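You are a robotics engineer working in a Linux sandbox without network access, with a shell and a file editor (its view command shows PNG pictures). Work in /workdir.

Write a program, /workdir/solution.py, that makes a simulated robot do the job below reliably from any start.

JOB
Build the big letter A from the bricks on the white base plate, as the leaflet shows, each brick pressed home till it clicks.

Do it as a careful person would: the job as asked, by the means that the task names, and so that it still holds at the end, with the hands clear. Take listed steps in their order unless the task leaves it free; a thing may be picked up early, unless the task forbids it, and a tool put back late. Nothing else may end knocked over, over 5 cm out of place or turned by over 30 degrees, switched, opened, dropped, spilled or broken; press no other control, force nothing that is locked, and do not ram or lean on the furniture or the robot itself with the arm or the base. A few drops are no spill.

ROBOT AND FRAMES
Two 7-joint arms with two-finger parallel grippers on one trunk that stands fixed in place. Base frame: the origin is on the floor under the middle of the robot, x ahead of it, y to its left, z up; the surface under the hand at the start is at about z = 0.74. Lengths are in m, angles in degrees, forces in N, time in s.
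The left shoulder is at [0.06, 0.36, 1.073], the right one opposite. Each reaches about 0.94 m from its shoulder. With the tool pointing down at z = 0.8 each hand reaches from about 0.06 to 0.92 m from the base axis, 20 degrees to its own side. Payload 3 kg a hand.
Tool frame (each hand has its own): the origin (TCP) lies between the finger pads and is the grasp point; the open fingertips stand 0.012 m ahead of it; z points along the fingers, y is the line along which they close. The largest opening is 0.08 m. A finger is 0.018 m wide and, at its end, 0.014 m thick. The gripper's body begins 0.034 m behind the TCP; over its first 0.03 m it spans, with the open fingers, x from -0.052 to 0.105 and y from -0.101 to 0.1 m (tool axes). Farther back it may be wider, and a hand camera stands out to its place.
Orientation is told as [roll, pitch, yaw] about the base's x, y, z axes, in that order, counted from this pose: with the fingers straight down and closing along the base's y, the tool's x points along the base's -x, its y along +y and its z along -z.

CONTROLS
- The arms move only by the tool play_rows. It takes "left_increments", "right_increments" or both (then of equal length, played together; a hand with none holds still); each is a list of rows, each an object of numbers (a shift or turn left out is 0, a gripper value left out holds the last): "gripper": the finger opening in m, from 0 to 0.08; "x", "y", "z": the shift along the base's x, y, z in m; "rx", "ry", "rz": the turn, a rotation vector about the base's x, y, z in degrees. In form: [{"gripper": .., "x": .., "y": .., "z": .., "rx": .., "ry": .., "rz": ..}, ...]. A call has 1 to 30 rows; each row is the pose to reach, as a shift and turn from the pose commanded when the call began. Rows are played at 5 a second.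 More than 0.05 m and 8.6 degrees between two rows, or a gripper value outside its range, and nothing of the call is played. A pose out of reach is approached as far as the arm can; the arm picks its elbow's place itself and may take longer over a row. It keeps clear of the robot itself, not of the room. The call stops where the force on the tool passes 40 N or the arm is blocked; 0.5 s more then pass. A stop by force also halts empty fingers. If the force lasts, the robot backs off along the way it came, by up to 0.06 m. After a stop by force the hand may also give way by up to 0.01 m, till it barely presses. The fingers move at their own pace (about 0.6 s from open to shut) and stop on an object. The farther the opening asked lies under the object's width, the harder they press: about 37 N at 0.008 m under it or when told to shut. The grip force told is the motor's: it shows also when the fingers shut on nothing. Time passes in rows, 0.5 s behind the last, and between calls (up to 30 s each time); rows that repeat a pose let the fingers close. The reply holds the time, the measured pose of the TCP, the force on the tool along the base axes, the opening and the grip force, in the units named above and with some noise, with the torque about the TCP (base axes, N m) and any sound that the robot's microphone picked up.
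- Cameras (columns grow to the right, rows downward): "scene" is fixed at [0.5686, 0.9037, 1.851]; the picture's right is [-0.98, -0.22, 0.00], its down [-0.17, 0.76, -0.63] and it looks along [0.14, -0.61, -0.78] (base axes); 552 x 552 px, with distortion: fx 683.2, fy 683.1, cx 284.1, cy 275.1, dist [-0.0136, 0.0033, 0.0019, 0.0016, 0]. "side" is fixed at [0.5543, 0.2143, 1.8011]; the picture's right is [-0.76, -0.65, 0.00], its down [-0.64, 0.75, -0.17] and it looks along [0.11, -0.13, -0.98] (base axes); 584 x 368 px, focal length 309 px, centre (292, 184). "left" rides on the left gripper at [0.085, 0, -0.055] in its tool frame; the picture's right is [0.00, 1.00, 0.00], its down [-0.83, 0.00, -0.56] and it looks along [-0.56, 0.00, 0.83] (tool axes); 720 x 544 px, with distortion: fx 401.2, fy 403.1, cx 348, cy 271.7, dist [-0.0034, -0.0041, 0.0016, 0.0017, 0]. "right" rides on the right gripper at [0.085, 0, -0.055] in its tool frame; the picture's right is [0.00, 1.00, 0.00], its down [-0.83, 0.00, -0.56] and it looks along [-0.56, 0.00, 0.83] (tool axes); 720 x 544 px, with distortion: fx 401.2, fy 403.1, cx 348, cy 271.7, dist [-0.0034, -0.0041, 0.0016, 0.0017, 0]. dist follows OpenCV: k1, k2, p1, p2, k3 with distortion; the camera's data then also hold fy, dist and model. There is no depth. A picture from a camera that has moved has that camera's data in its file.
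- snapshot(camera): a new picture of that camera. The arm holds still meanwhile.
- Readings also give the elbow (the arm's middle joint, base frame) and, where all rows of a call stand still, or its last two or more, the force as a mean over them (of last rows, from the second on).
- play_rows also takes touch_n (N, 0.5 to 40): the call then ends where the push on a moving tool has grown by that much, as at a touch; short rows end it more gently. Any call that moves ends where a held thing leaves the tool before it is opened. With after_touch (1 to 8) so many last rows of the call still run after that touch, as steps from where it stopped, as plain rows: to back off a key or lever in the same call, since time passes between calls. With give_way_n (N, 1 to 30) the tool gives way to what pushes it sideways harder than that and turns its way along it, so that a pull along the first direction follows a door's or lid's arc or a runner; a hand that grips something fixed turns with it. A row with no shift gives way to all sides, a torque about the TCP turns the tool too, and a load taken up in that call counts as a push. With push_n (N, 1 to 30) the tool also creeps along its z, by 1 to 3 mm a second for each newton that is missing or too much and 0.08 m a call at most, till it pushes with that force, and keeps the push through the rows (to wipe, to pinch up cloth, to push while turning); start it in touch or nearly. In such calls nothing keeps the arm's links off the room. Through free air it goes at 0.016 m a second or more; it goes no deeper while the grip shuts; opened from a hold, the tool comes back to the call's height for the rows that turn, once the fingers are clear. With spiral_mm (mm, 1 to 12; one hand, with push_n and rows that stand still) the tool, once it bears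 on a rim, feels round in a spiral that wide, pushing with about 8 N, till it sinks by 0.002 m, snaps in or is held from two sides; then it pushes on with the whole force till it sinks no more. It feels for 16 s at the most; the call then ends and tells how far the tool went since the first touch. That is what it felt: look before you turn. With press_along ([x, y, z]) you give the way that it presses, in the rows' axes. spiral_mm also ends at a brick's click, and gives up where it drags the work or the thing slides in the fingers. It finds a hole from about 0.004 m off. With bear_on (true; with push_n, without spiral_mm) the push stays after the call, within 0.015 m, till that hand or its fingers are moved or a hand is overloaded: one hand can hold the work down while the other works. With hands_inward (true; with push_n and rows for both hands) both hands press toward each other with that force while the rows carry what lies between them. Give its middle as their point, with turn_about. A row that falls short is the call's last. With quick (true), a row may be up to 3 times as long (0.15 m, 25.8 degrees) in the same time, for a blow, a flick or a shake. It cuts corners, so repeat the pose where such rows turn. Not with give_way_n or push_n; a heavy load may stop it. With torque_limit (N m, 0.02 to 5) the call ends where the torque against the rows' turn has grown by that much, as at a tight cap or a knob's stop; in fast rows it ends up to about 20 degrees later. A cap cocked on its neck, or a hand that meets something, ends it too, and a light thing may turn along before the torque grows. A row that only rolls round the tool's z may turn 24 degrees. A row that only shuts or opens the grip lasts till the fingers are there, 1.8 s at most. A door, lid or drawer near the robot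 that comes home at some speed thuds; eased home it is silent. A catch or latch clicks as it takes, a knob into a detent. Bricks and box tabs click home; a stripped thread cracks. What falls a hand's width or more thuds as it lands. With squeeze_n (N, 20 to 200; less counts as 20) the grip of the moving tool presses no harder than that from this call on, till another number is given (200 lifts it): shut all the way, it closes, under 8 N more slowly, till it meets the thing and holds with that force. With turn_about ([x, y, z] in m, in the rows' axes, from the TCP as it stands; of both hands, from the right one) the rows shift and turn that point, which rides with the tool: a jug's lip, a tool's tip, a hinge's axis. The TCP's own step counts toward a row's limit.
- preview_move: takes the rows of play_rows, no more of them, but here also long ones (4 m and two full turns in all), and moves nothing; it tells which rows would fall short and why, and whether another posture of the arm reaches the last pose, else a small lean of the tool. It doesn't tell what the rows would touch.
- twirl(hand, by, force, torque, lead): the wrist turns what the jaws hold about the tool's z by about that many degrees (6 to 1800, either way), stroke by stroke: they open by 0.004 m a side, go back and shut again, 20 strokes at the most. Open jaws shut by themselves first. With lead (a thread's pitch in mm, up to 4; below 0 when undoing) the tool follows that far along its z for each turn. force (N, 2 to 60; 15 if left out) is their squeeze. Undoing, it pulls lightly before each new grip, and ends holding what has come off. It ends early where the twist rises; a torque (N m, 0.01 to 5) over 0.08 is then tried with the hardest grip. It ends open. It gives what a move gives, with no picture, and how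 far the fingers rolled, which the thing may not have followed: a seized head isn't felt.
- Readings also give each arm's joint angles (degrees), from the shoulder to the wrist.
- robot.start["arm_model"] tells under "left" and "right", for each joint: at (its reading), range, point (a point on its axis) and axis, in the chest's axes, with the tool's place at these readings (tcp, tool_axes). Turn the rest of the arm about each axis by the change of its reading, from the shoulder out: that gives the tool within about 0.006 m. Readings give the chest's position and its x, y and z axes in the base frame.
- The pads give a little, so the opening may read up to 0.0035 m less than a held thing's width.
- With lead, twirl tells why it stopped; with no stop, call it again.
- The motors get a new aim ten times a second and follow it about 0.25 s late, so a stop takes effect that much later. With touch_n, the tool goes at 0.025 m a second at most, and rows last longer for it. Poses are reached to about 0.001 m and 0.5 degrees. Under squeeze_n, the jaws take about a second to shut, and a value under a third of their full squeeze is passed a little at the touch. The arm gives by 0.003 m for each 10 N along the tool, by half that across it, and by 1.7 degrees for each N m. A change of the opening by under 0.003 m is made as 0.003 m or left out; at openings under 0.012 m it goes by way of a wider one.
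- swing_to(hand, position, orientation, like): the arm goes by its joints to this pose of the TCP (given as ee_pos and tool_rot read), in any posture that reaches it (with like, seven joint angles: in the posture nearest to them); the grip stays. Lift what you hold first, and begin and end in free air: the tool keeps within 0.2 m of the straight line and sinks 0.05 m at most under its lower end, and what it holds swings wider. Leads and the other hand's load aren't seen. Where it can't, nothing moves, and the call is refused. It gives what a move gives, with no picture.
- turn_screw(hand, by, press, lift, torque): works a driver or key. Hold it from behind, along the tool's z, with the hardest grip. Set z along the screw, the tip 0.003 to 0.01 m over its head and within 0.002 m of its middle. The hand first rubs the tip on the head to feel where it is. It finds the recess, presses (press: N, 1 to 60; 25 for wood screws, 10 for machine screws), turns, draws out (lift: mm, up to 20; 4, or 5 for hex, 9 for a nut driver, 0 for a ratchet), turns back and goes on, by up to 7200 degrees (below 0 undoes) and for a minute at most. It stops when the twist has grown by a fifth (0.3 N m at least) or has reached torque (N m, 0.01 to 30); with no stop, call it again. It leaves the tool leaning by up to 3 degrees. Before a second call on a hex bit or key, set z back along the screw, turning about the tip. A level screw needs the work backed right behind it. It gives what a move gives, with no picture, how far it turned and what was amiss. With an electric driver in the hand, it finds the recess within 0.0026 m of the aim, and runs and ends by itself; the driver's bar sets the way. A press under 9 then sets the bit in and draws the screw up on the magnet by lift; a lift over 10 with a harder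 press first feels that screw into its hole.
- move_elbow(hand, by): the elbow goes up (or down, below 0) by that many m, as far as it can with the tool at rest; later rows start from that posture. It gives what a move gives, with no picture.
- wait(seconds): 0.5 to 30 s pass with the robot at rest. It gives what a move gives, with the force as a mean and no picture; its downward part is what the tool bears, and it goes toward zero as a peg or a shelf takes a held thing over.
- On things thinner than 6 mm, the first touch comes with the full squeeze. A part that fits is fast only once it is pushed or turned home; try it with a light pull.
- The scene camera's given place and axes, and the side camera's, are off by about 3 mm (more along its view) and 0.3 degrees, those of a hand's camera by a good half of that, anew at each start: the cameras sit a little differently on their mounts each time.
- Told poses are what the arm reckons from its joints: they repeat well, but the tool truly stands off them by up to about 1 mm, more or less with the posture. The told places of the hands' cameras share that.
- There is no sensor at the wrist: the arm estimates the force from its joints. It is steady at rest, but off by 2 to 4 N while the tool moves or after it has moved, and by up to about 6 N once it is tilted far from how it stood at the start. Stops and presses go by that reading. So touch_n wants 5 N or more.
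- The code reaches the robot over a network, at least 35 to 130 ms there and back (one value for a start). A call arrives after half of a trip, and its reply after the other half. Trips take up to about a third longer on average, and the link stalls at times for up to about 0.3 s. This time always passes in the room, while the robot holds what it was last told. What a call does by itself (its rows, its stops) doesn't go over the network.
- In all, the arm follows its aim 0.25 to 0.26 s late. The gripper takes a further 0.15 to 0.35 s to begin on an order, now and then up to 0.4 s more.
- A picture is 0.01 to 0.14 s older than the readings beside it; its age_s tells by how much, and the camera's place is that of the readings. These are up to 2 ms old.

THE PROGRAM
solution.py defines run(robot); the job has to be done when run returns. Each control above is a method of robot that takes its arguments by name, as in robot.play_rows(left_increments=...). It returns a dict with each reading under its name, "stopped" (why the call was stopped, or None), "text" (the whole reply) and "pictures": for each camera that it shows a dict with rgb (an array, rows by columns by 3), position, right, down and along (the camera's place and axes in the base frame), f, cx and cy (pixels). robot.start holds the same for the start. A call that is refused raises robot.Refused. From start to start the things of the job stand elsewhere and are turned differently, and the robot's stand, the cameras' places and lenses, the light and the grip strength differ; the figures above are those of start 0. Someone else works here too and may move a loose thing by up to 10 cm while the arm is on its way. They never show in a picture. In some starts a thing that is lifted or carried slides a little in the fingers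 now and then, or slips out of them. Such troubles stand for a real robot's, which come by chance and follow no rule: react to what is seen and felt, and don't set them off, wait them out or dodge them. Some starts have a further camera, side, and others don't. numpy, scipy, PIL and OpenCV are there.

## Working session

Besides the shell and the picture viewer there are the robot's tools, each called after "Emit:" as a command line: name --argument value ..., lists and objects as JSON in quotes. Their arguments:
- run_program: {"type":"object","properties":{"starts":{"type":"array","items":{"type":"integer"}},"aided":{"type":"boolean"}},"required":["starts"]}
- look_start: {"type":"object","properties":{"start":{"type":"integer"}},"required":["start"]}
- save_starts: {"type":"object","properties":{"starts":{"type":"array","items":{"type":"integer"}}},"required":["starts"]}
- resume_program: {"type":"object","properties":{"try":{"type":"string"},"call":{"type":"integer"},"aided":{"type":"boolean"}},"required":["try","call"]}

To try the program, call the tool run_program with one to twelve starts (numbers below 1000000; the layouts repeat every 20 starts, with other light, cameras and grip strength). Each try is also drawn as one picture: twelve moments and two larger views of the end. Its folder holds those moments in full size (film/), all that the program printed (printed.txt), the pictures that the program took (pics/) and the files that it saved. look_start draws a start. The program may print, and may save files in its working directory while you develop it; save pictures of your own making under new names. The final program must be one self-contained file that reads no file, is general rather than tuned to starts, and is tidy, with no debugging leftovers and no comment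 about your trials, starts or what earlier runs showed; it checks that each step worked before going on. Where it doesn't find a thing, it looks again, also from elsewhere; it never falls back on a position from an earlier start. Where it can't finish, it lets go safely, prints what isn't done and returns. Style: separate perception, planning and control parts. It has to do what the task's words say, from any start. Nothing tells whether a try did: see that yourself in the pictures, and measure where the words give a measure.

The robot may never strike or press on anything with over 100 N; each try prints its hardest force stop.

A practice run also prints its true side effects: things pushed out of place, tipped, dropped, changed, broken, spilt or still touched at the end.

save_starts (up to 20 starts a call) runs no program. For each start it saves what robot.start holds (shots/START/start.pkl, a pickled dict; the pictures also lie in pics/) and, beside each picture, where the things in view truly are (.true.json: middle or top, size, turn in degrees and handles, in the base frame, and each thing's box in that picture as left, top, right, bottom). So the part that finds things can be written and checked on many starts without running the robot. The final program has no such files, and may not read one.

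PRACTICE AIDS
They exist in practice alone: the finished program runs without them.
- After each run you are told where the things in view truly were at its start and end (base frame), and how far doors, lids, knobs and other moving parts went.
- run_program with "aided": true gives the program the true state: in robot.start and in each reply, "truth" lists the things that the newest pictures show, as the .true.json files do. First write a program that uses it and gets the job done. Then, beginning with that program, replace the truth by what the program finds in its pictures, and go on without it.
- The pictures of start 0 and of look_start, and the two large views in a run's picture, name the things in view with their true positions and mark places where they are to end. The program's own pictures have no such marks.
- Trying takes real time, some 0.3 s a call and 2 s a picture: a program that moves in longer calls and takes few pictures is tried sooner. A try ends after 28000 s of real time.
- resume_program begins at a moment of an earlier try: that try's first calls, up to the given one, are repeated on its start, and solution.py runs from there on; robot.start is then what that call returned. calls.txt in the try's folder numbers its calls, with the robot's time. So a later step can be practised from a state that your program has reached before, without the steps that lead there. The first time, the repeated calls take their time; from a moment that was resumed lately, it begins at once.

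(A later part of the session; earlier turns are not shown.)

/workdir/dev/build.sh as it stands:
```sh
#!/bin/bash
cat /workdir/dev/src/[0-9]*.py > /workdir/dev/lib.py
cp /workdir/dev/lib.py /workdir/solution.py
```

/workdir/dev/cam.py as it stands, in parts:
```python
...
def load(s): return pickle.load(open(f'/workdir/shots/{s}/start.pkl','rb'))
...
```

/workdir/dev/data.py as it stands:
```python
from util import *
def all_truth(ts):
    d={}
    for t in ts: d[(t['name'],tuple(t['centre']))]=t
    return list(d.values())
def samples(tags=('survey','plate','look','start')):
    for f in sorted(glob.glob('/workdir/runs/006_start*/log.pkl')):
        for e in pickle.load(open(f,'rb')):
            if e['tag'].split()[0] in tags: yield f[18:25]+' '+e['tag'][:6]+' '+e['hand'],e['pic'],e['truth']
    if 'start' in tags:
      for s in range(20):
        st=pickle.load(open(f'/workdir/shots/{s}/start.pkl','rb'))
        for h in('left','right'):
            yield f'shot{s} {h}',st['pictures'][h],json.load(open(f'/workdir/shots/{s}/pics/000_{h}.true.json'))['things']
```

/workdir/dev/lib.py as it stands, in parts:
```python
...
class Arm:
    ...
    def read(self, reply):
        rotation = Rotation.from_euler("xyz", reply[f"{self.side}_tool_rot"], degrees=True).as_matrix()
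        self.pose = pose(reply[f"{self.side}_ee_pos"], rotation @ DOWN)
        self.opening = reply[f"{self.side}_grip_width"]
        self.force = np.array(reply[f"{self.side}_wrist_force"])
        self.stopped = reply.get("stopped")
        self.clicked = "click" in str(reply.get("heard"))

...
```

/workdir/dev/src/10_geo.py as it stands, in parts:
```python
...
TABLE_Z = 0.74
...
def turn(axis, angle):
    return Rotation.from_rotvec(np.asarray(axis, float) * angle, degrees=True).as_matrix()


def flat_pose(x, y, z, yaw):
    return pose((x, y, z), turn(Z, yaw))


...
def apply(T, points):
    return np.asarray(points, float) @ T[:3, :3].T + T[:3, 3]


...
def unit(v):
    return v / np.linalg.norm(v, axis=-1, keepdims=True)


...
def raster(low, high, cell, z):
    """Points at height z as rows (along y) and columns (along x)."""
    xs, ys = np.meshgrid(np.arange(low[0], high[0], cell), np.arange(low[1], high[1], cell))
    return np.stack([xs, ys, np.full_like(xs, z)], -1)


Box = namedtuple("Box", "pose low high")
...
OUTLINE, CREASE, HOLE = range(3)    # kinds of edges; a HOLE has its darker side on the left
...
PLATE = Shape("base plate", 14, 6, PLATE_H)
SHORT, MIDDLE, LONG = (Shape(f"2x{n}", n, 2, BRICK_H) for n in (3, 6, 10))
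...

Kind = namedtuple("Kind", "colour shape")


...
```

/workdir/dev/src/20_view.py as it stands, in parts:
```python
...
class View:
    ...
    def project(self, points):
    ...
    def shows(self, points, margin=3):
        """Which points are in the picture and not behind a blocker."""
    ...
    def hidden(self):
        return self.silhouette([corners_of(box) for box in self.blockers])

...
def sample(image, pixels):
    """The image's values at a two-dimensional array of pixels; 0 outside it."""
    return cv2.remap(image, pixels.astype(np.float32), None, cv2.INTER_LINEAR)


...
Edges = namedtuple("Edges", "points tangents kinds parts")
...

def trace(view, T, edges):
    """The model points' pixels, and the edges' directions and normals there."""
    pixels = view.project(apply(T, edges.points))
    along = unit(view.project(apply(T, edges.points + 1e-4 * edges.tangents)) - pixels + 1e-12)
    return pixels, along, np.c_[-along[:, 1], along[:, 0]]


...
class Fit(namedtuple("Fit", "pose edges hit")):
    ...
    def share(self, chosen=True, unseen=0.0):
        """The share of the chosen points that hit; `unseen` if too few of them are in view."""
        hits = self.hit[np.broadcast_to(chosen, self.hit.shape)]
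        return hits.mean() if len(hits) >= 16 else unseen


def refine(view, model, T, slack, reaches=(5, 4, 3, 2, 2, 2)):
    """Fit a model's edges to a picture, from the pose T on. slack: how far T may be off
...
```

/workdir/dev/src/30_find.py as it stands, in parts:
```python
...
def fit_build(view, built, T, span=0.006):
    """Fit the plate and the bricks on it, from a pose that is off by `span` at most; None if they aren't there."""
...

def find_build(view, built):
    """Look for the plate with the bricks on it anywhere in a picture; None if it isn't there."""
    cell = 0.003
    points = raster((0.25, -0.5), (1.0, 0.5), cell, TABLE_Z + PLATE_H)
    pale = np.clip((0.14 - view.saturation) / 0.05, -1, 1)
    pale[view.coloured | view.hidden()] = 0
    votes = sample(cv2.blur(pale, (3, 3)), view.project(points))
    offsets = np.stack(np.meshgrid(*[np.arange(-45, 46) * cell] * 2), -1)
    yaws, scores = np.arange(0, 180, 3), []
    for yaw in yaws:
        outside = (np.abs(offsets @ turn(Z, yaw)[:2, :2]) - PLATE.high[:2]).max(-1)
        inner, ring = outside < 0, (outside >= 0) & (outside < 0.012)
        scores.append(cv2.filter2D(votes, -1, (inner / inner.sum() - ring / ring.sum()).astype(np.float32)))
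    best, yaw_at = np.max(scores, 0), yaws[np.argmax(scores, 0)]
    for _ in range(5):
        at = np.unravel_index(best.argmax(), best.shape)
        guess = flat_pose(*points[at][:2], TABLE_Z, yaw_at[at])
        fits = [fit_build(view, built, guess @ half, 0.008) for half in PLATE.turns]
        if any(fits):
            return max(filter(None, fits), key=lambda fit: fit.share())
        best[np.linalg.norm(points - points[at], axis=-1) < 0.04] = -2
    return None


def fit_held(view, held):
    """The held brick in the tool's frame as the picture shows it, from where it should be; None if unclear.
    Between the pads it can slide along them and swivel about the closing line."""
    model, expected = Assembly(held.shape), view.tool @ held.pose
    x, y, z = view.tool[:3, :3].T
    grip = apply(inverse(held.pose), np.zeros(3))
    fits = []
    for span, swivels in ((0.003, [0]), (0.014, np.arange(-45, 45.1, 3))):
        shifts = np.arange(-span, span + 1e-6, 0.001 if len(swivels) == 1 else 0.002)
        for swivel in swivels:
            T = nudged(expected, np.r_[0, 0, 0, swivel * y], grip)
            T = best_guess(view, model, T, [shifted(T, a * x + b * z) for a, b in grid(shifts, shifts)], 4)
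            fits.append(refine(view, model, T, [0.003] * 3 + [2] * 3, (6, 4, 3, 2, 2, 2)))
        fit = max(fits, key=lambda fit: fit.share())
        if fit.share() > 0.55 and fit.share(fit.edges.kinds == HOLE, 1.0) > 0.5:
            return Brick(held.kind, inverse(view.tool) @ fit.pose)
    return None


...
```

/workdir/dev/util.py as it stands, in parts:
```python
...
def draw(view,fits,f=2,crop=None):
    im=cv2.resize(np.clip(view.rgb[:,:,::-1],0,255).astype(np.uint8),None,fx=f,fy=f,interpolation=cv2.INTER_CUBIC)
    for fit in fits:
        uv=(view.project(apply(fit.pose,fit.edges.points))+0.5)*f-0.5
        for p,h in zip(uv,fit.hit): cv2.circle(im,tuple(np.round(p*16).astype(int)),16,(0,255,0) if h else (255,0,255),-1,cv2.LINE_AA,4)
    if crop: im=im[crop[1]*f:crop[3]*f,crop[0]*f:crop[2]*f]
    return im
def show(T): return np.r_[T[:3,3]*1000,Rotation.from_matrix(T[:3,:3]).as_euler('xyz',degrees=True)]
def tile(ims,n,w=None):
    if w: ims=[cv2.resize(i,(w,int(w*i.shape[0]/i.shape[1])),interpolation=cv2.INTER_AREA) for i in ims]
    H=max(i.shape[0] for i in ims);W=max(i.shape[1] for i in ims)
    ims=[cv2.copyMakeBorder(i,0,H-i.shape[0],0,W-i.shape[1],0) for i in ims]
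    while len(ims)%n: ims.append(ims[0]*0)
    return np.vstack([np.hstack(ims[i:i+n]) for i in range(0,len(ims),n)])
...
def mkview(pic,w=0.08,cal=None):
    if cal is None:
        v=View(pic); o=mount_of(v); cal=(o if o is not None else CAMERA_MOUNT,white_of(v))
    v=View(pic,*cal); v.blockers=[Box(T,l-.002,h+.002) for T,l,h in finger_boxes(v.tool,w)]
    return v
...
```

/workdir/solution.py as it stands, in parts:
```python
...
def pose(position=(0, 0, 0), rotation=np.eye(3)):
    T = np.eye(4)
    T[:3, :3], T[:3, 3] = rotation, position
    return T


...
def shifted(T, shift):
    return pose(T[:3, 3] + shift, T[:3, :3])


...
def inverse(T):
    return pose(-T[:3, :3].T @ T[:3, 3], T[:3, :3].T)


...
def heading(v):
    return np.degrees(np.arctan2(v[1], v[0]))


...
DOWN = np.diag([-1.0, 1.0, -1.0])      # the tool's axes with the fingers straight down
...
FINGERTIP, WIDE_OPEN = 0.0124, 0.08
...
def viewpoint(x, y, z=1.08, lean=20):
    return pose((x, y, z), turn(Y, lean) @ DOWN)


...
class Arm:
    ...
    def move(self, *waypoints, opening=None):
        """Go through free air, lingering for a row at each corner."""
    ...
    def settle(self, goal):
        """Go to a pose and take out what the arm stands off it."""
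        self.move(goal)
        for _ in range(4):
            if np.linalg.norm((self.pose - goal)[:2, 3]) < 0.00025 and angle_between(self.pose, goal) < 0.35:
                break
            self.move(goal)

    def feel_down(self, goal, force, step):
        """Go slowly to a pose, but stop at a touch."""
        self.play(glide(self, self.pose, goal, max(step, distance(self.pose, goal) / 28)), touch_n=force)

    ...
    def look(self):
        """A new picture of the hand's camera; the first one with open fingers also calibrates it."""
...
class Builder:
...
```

```bash
cd /workdir/dev; python - <<'E'
import json,glob,collections
c=collections.Counter()
for f in glob.glob('/workdir/shots/*/pics/*.true.json'):
    for t in json.load(open(f))['things']: c[t['name']]+=1
print(c)
E
python - <<'E'
import re
p='/workdir/dev/src/10_geo.py'; s=open(p).read()
s=s.replace('''Kind = namedtuple("Kind", "colour shape")
''','''TRAY = np.array([0.140, 0.135, 0.016])     # half its length, half its width, and the height of its rim
TRAY_WALL, TRAY_FLOOR = 0.007, 0.005


def rim_boxes(tray):
    a, b, height = TRAY
    return [Box(tray @ half, np.array(low), TRAY) for half in SHORT.turns
            for low in ((a - TRAY_WALL, -b, 0), (-a, b - TRAY_WALL, 0))]


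Kind = namedtuple("Kind", "colour shape")
''')
open(p,'w').write(s)
p='/workdir/dev/src/20_view.py'; s=open(p).read()
s=s.replace('''def trace(view, T, edges):''','''class Rim:
    """The edge model of a tray's rim, without its round corners."""
    pivot = np.zeros(3)

    def edges(self, view, T):
        corners = TRAY * [(1, 1, 1), (-1, 1, 1), (-1, -1, 1), (1, -1, 1)]
        points = np.vstack([np.linspace(a, b, 40)[3:-3] for a, b in zip(corners, np.roll(corners, -1, 0))])
        tangents = np.repeat(unit(np.roll(corners, -1, 0) - corners), 34, 0)
        keep = view.shows(apply(T, points))
        return Edges(points[keep], tangents[keep], np.full(keep.sum(), OUTLINE), np.zeros(keep.sum(), int))


def trace(view, T, edges):''')
open(p,'w').write(s)
p='/workdir/dev/src/30_find.py'; s=open(p).read()
a=s.index('def find_build'); b=s.index('def fit_held')
s=s[:a]+'''def pale_rectangles(view, size, yaws):
    """Poses on the table at which a pale rectangle (half its length and width, its height) stands out
    from the wood around it, with their scores up to 2, the best first."""
    cell, ring_width = 0.003, 0.012
    points = raster((0.2, -0.65), (1.05, 0.65), cell, TABLE_Z + size[2])
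    pale = np.clip((0.14 - view.saturation) / 0.05, -1, 1)
    pale[view.coloured | view.hidden()] = 0
    votes = sample(cv2.blur(pale, (3, 3)), view.project(points))
    count = int((np.linalg.norm(size[:2]) + 2 * ring_width) / cell)
    offsets = np.stack(np.meshgrid(*[np.arange(-count, count + 1) * cell] * 2), -1)
    scores = []
    for yaw in yaws:
        outside = (np.abs(offsets @ turn(Z, yaw)[:2, :2]) - size[:2]).max(-1)
        inner, ring = (outside < 0) & (outside > -0.05), (outside >= 0) & (outside < ring_width)
        scores.append(cv2.filter2D(votes, -1, (inner / inner.sum() - ring / ring.sum()).astype(np.float32)))
    best, yaw_at = np.max(scores, 0), yaws[np.argmax(scores, 0)]
    while best.max() > 0:
        at = np.unravel_index(best.argmax(), best.shape)
        yield best[at], flat_pose(*points[at][:2], TABLE_Z, yaw_at[at])
        best[np.linalg.norm(points - points[at], axis=-1) < size[1]] = 0


def find_build(view, built):
    """Look for the plate with the bricks on it anywhere in a picture; None if it isn't there."""
    for _, guess in itertools.islice(pale_rectangles(view, PLATE.high, np.arange(0, 180, 3)), 5):
        fits = [fit_build(view, built, guess @ half, 0.008) for half in PLATE.turns]
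        if any(fits):
            return max(filter(None, fits), key=lambda fit: fit.share())
    return None


def find_trays(view):
    """The poses of the trays whose rim a picture shows nearly all round."""
    guesses = itertools.islice(pale_rectangles(view, TRAY, np.arange(-44, 45, 2)), 2)
    fits = [(score, refine(view, Rim(), guess, (0.01, 0.01, 0.002, 0.2, 0.2, 3), (6, 5, 4, 3, 2, 2)))
            for score, guess in guesses]
    return fits


'''+s[b:]
open(p,'w').write(s)
E
./build.sh
cat > t13.py <<'E'
from data import *
ims=[]
for name,pic,truth in samples(('survey','start')):
    v=mkview(pic)
    fs=find_trays(v)
    print(name,' | '.join('%.2f hit %d/%d %s'%(s,f.hit.sum(),len(f.hit),np.round(show(f.pose)[[0,1,2,5]],1)) for s,f in fs))
    ims.append(draw(v,[f for s,f in fs],1))
cv2.imwrite('a.png',tile(ims[:6],3))
E
timeout 500 python t13.py
```

```text
Counter({'blue two-by-three brick': 320, 'orange two-by-three brick': 320, 'red two-by-three brick': 160, 'green two-by-three brick': 160, 'white base plate': 80, 'yellow two-by-ten brick': 80, 'pink two-by-six brick': 80, 'pink two-by-two sloped brick': 80})
start20 survey left 1.05 hit 112/112 [669.5 369.  735.5   3.6] | 0.60 hit 28/59 [343.3 477.6 740.    1.5]
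start20 survey right 0.89 hit 101/109 [ 706.  -214.5  739.9  -11.8] | 0.56 hit 20/63 [343.  -76.4 740.    0.9]
start21 survey left 1.47 hit 118/118 [599.9 381.9 735.9  20.6] | 0.56 hit 45/75 [668.3 -16.  739.5  29.1]
start21 survey right 1.54 hit 127/127 [ 564.9 -223.1  734.9    4.8] | 0.70 hit 54/111 [ 425.5 -235.1  735.     5.1]
start22 survey left 1.57 hit 128/128 [548.5 343.2 736.3  -7.6] | 0.91 hit 29/38 [200.4 466.6 740.    0.1]
start22 survey right 1.66 hit 136/136 [ 526.8 -275.8  735.8   -1.3] | 0.85 hit 36/38 [199.7 -89.1 740.   -0.1]
start23 survey left 1.55 hit 129/129 [552.7 340.3 736.3   6.9] | 0.63 hit 36/41 [199.2 113.1 740.    0.3]
start23 survey right 1.71 hit 136/136 [ 525.4 -277.1  737.    -9.7] | 0.64 hit 37/42 [ 199.7 -243.4  739.9    0.1]
start24 survey left 1.61 hit 132/132 [580.1 293.  736.   12. ] | 0.62 hit 49/116 [431.5 261.5 735.9  12. ]
start24 survey right 1.66 hit 136/136 [ 570.6 -323.8  736.5    5.3] | 0.65 hit 45/101 [ 422.4 -337.1  736.1    5.1]
start25 survey left 1.68 hit 136/136 [501.8 261.2 736.3  16.1] | 0.60 hit 10/48 [611.3 565.5 740.   -0. ]
start25 survey right 1.69 hit 136/136 [ 464.3 -328.2  737.2   -1.2] | 0.62 hit 41/136 [ 501.4 -163.4  738.9   28.1]
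start26 survey left 1.40 hit 117/118 [654.5 311.6 734.4   0.6] | 0.63 hit 53/115 [658.1 163.8 739.7   3.4]
start26 survey right 1.60 hit 136/136 [ 645.9 -279.2  737.5   -3.7] | 0.61 hit 3/74 [ 618.3 -575.1  740.    -0.6]
start27 survey left 1.67 hit 136/136 [598.4 231.9 736.5  11.6] | 0.66 hit 50/116 [592.8  52.7 740.7 -14.3]
start27 survey right 1.52 hit 125/125 [ 582.4 -361.5  738.    -9.6] | 0.59 hit 50/117 [ 581.1 -141.9  739.9  -13.6]
start28 survey left 1.55 hit 129/129 [560.4 313.  735.6  -5. ] | 0.73 hit 44/109 [427.7 324.2 735.8  -4.7]
start28 survey right 1.61 hit 135/135 [ 578.7 -280.9  735.7    6. ] | 0.57 hit 48/127 [ 439.6 -295.2  736.     5.8]
start29 survey left 1.48 hit 122/122 [599.  339.5 736.   -9.9] | 0.55 hit 50/133 [449.2 365.5 736.1  -9.8]
start29 survey right 1.64 hit 136/136 [ 575.5 -279.3  737.     1.9] | 0.52 hit 47/104 [ 432.4 -283.4  737.     1.3]
shot0 left 1.61 hit 136/136 [669.3 369.2 736.4   3.5] | 0.57 hit 21/59 [1047.9  -95.5  740.1  -43.8]
shot0 right 1.53 hit 136/136 [ 702.9 -213.   736.7  -11.7] | 0.64 hit 52/72 [1040.7  -48.6  740.6  -15.4]
shot1 left 1.09 hit 86/86 [596.7 383.6 737.9  20.7] | 0.71 hit 30/102 [931.8 207.8 739.6   1.2]
shot1 right 1.10 hit 91/91 [ 564.5 -220.1  736.4    4.9] | 0.62 hit 56/89 [929.7  19.5 739.7  -1.5]
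shot2 left 0.86 hit 99/117 [895.6  84.1 741.2   0.4] | 0.74 hit 58/59 [544.2 342.9 737.2  -7.3]
shot2 right 1.11 hit 89/89 [ 525.  -275.6  735.5   -1.4] | 0.69 hit 78/111 [891.1 -72.8 740.1   0.1]
shot3 left 1.22 hit 96/96 [555.8 337.3 736.9   6.8] | 0.72 hit 48/106 [872.2  57.  739.2   5.4]
shot3 right 0.88 hit 68/68 [ 524.4 -277.4  736.9   -9.9] | 0.79 hit 65/100 [908.6 -95.7 740.5   5.4]
shot4 left 1.12 hit 92/92 [578.8 295.3 736.4  12. ] | 0.83 hit 62/110 [961.5  89.7 740.7   6.8]
shot4 right 1.09 hit 89/89 [ 568.9 -324.4  737.3    5.2] | 0.59 hit 56/93 [980.6 -63.8 740.3   6.8]
shot5 left 0.76 hit 64/64 [497.8 260.3 739.9  16.2] | 0.66 hit 40/129 [911.2  50.9 741.2  10.8]
shot5 right 0.90 hit 69/71 [ 464.7 -327.4  737.    -1.2] | 0.71 hit 62/101 [ 852.2 -148.2  739.4  -13.1]
shot6 left 1.17 hit 95/95 [655.6 312.5 736.4   0.6] | 0.85 hit 77/106 [981.5  57.4 740.    1. ]
shot6 right 1.25 hit 99/99 [ 645.9 -279.   736.8   -3.7] | 0.68 hit 65/105 [984.5 -96.6 739.1   1.3]
shot7 left 1.12 hit 92/92 [598.3 232.6 736.   11.5] | 0.76 hit 60/107 [944.9 -29.6 740.2  -6.5]
shot7 right 1.69 hit 136/136 [ 579.1 -361.2  735.9  -10. ] | 0.81 hit 46/102 [ 918.3 -180.1  740.4   -3.7]
shot8 left 1.06 hit 46/80 [555.5 311.9 738.5  -3.4] | 0.85 hit 49/136 [915.5 150.9 740.1  11.8]
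shot8 right 1.19 hit 96/96 [ 580.2 -279.   736.2    6.1] | 0.76 hit 66/106 [942.8 -13.2 741.3   9. ]
shot9 left 1.00 hit 82/82 [600.7 338.7 736.3 -10.1] | 0.84 hit 61/113 [963.1 119.3 739.3   3.6]
shot9 right 1.23 hit 99/99 [ 574.3 -280.2  736.9    1.7] | 0.56 hit 44/75 [968.1 -30.7 740.    4.2]
shot10 left 0.99 hit 80/80 [539.  340.5 736.8  -4.7] | 0.69 hit 57/136 [919.5 153.7 738.6 -14.7]
shot10 right 0.87 hit 66/66 [ 538.4 -264.4  736.2   -3.1] | 0.70 hit 63/112 [877.4 -22.  740.5 -14.4]
shot11 left 1.33 hit 104/104 [626.8 272.5 736.3  12.9] | 0.82 hit 64/131 [976.3 102.8 740.   12.6]
shot11 right 1.60 hit 136/136 [ 610.9 -330.2  735.6    2.6] | 0.53 hit 32/100 [ 467.7 -333.9  738.5    0.5]
shot12 left 1.26 hit 102/102 [537.  337.6 736.9  -7. ] | 0.63 hit 45/100 [854.8  55.8 739.3  12.8]
shot12 right 1.12 hit 94/94 [ 526.5 -261.2  736.4    6.2] | 0.82 hit 57/112 [1033.3 -106.2  737.7    1.8]
shot13 left 0.83 hit 81/120 [834.  -17.3 741.7  -4.7] | 0.64 hit 0/25 [1032.5  628.5  740.1    0.3]
shot13 right 1.44 hit 112/112 [ 484.8 -367.6  735.8    7.4] | 0.68 hit 60/96 [ 808.7 -170.4  741.3   -4.6]
shot14 left 1.38 hit 120/120 [680.2 344.1 737.9   6.4] | 0.64 hit 46/51 [1043.4   58.9  740.    -4.3]
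shot14 right 1.47 hit 123/123 [ 698.2 -279.4  738.1   18. ] | 1.15 hit 67/124 [1056.3  -94.   738.6   -4.8]
shot15 left 1.16 hit 96/96 [521.3 283.5 735.6  -2.3] | 0.87 hit 81/108 [896.1  27.8 739.   -0.1]
shot15 right 1.62 hit 108/136 [ 556.2 -321.6  736.5   -7.7] | 0.82 hit 48/130 [ 578.7 -165.7  736.    -8.9]
shot16 left 0.99 hit 51/136 [1043.    64.4  740.1   -7.1] | 0.99 hit 83/83 [647.1 218.9 735.9 -20.8]
shot16 right 1.61 hit 132/135 [ 627.8 -374.9  734.4    6.5] | 0.72 hit 31/82 [1005.8 -112.7  740.3   -2.1]
shot17 left 0.90 hit 73/73 [577.  154.7 737.   -6. ] | 0.65 hit 66/136 [978.6   7.3 739.3 -11.2]
shot17 right 1.67 hit 136/136 [ 557.6 -426.   737.7   -6.4] | 0.56 hit 36/53 [553.6 -91.4 739.9  22.4]
shot18 left 1.61 hit 136/136 [652.2 313.7 734.9   7.5] | 0.76 hit 76/122 [1004.4  110.1  739.4   -1.3]
shot18 right 1.09 hit 86/86 [ 609.7 -282.8  736.2   -1.9] | 0.70 hit 69/106 [993.  -64.  739.1 -11.4]
shot19 left 1.57 hit 135/135 [668.4 315.2 737.3  -5.1] | 0.85 hit 34/136 [1046.2  130.9  740.5   -9.7]
shot19 right 1.67 hit 136/136 [ 673.9 -271.   736.3   -9.4] | 0.71 hit 35/71 [1044.9  -41.5  740.1   -1.8]
```

View /workdir/dev/a.png

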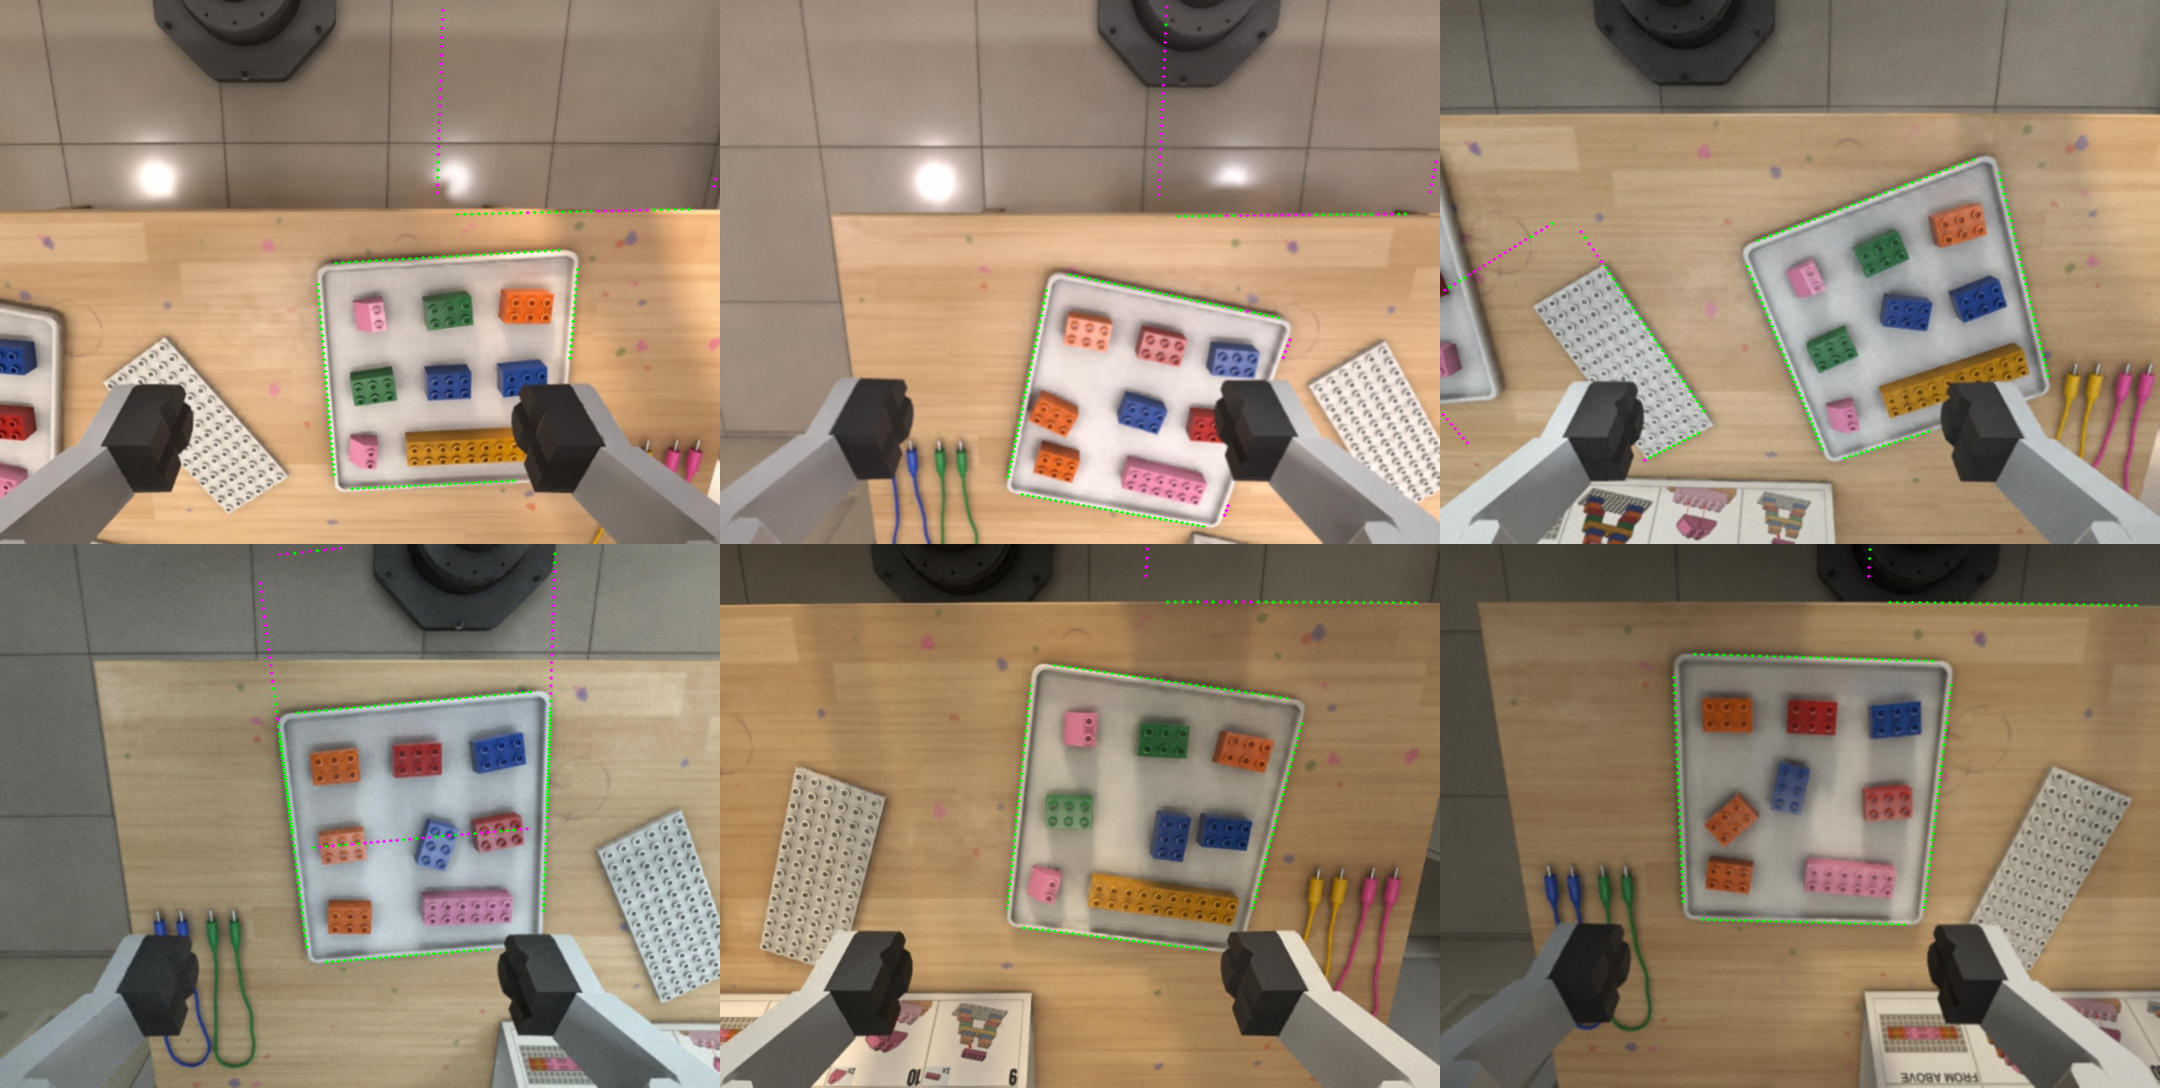

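```bash
cd /workdir/dev; python - <<'E'
p='/workdir/dev/src/30_find.py'; s=open(p).read()
a=s.index('    fits = [(score, refine(view, Rim()'); b=s.index('def fit_held')
s=s[:a]+'''    fits = [refine(view, Rim(), guess, (0.01, 0.01, 0.002, 0.2, 0.2, 3), (6, 5, 4, 3, 2, 2)) for guess in guesses]
    return [fit.pose for fit in fits if fit.share() > 0.85 and fit.hit.sum() > 90]


'''+s[b:]
s=s.replace("yield best[at], flat_pose(","yield flat_pose(").replace("for _, guess in itertools.islice(pale","for guess in itertools.islice(pale").replace("with their scores up to 2, the best first","the best first")
open(p,'w').write(s)
E
./build.sh
cat >> ../solution.py <<'E'

def run(robot):
    b=Builder(robot); arm=b.arms[0]
    arm.move(viewpoint(.5,.27)); v=arm.look(); tray=find_trays(v)[0]; print(tray)
    R=tray[:3,:3]@DOWN
    tray=flat_pose(*tray[:2,3],0.74,heading(tray[:,0]))
    # finger x half width 9 mm; closed fingers span +-14 in y
    for x,y in ((-0.137,0.045),(-0.137+0.009+0.004,0.045),(-0.137+0.009+0.007,0.045),(-0.137+0.009+0.012,0.045),(-0.137-0.009-0.001,0.045),(-0.137-0.009-0.006,0.045)):
        T=pose(apply(tray,(x,y,0.045)),R)
        arm.move(T,opening=0); arm.settle(T)
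        arm.feel_down(shifted(T,-0.036*Z),5,0.0012)
        print(x,np.round(1000*(apply(inverse(tray),arm.pose[:3,3])-[0,0,FINGERTIP]),1),arm.force)
        arm.move(T)
E
```

```text
(no output)
```

Emit:
run_program --starts '[10]'

```text
start 10: the program ran to its end; ended at 65 s after 44 calls; force stops 1, the hardest at 40 N; side effects: none; picture: runs/009_start10/film.png
truly, at the start (base frame, m): white base plate middle [0.536, 0.05, 0.745], turned 156.0 degrees; blue two-by-three brick middle [0.553, -0.242, 0.757], turned 1.0 degrees; blue two-by-three brick middle [0.46, -0.179, 0.757], turned -86.0 degrees; orange two-by-three brick middle [0.524, -0.357, 0.757], turned -23.0 degrees; orange two-by-three brick middle [0.461, 0.429, 0.757], turned -98.0 degrees; red two-by-three brick middle [0.455, -0.261, 0.757], turned -94.0 degrees; red two-by-three brick middle [0.544, -0.184, 0.757], turned -87.0 degrees; green two-by-three brick middle [0.531, 0.259, 0.757], turned -89.0 degrees; green two-by-three brick middle [0.454, 0.348, 0.757], turned -90.0 degrees; yellow two-by-ten brick middle [0.624, 0.366, 0.757], turned -95.0 degrees; blue two-by-three brick middle [0.565, 0.338, 0.757], turned -136.0 degrees; blue two-by-three brick middle [0.545, 0.423, 0.757], turned -92.0 degrees; orange two-by-three brick middle [0.618, -0.352, 0.757], turned -99.0 degrees; orange two-by-three brick middle [0.451, -0.343, 0.757], turned -92.0 degrees; pink two-by-six brick middle [0.626, -0.222, 0.757], turned -96.0 degrees; pink two-by-two sloped brick middle [0.448, 0.266, 0.757], turned -89.0 degrees
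truly, at the end (base frame, m): white base plate middle [0.536, 0.05, 0.745], turned 156.0 degrees; blue two-by-three brick middle [0.553, -0.242, 0.757], turned 1.0 degrees; blue two-by-three brick middle [0.46, -0.179, 0.757], turned -86.0 degrees; orange two-by-three brick middle [0.524, -0.357, 0.757], turned -23.0 degrees; orange two-by-three brick middle [0.461, 0.429, 0.757], turned -98.0 degrees; red two-by-three brick middle [0.455, -0.261, 0.757], turned -94.0 degrees; red two-by-three brick middle [0.544, -0.184, 0.757], turned -87.0 degrees; green two-by-three brick middle [0.531, 0.259, 0.757], turned -89.0 degrees; green two-by-three brick middle [0.454, 0.348, 0.757], turned -90.0 degrees; yellow two-by-ten brick middle [0.624, 0.366, 0.757], turned -95.0 degrees; blue two-by-three brick middle [0.565, 0.338, 0.757], turned -136.0 degrees; blue two-by-three brick middle [0.545, 0.423, 0.757], turned -92.0 degrees; orange two-by-three brick middle [0.618, -0.352, 0.757], turned -99.0 degrees; orange two-by-three brick middle [0.451, -0.343, 0.757], turned -92.0 degrees; pink two-by-six brick middle [0.626, -0.222, 0.757], turned -96.0 degrees; pink two-by-two sloped brick middle [0.448, 0.266, 0.757], turned -89.0 degrees
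[[ 0.99658049  0.08260713 -0.00183876  0.53922377]
 [-0.08260348  0.99658053  0.00197862  0.34060913]
 [ 0.00199592 -0.00181996  0.99999635  0.73605386]
 [ 0.          0.          0.          1.        ]]
-0.137 [-136.9   44.5   14.9] [ 0.  -0.8  0.3]
-0.124 [-124.4   44.4    5. ] [ 1.4 -1.4 -0.5]
-0.121 [-120.9   44.6    5.2] [ 0.6  0.7 -0.2]
-0.116 [-116.    44.9    5. ] [ 2.5 -0.4  0. ]
-0.14700000000000002 [-146.8   45.    15.1] [ 1.6  0.6 -0.3]
-0.15200000000000002 [-152.4   45.     0.3] [ 0.6 -0.8  0.4]
```

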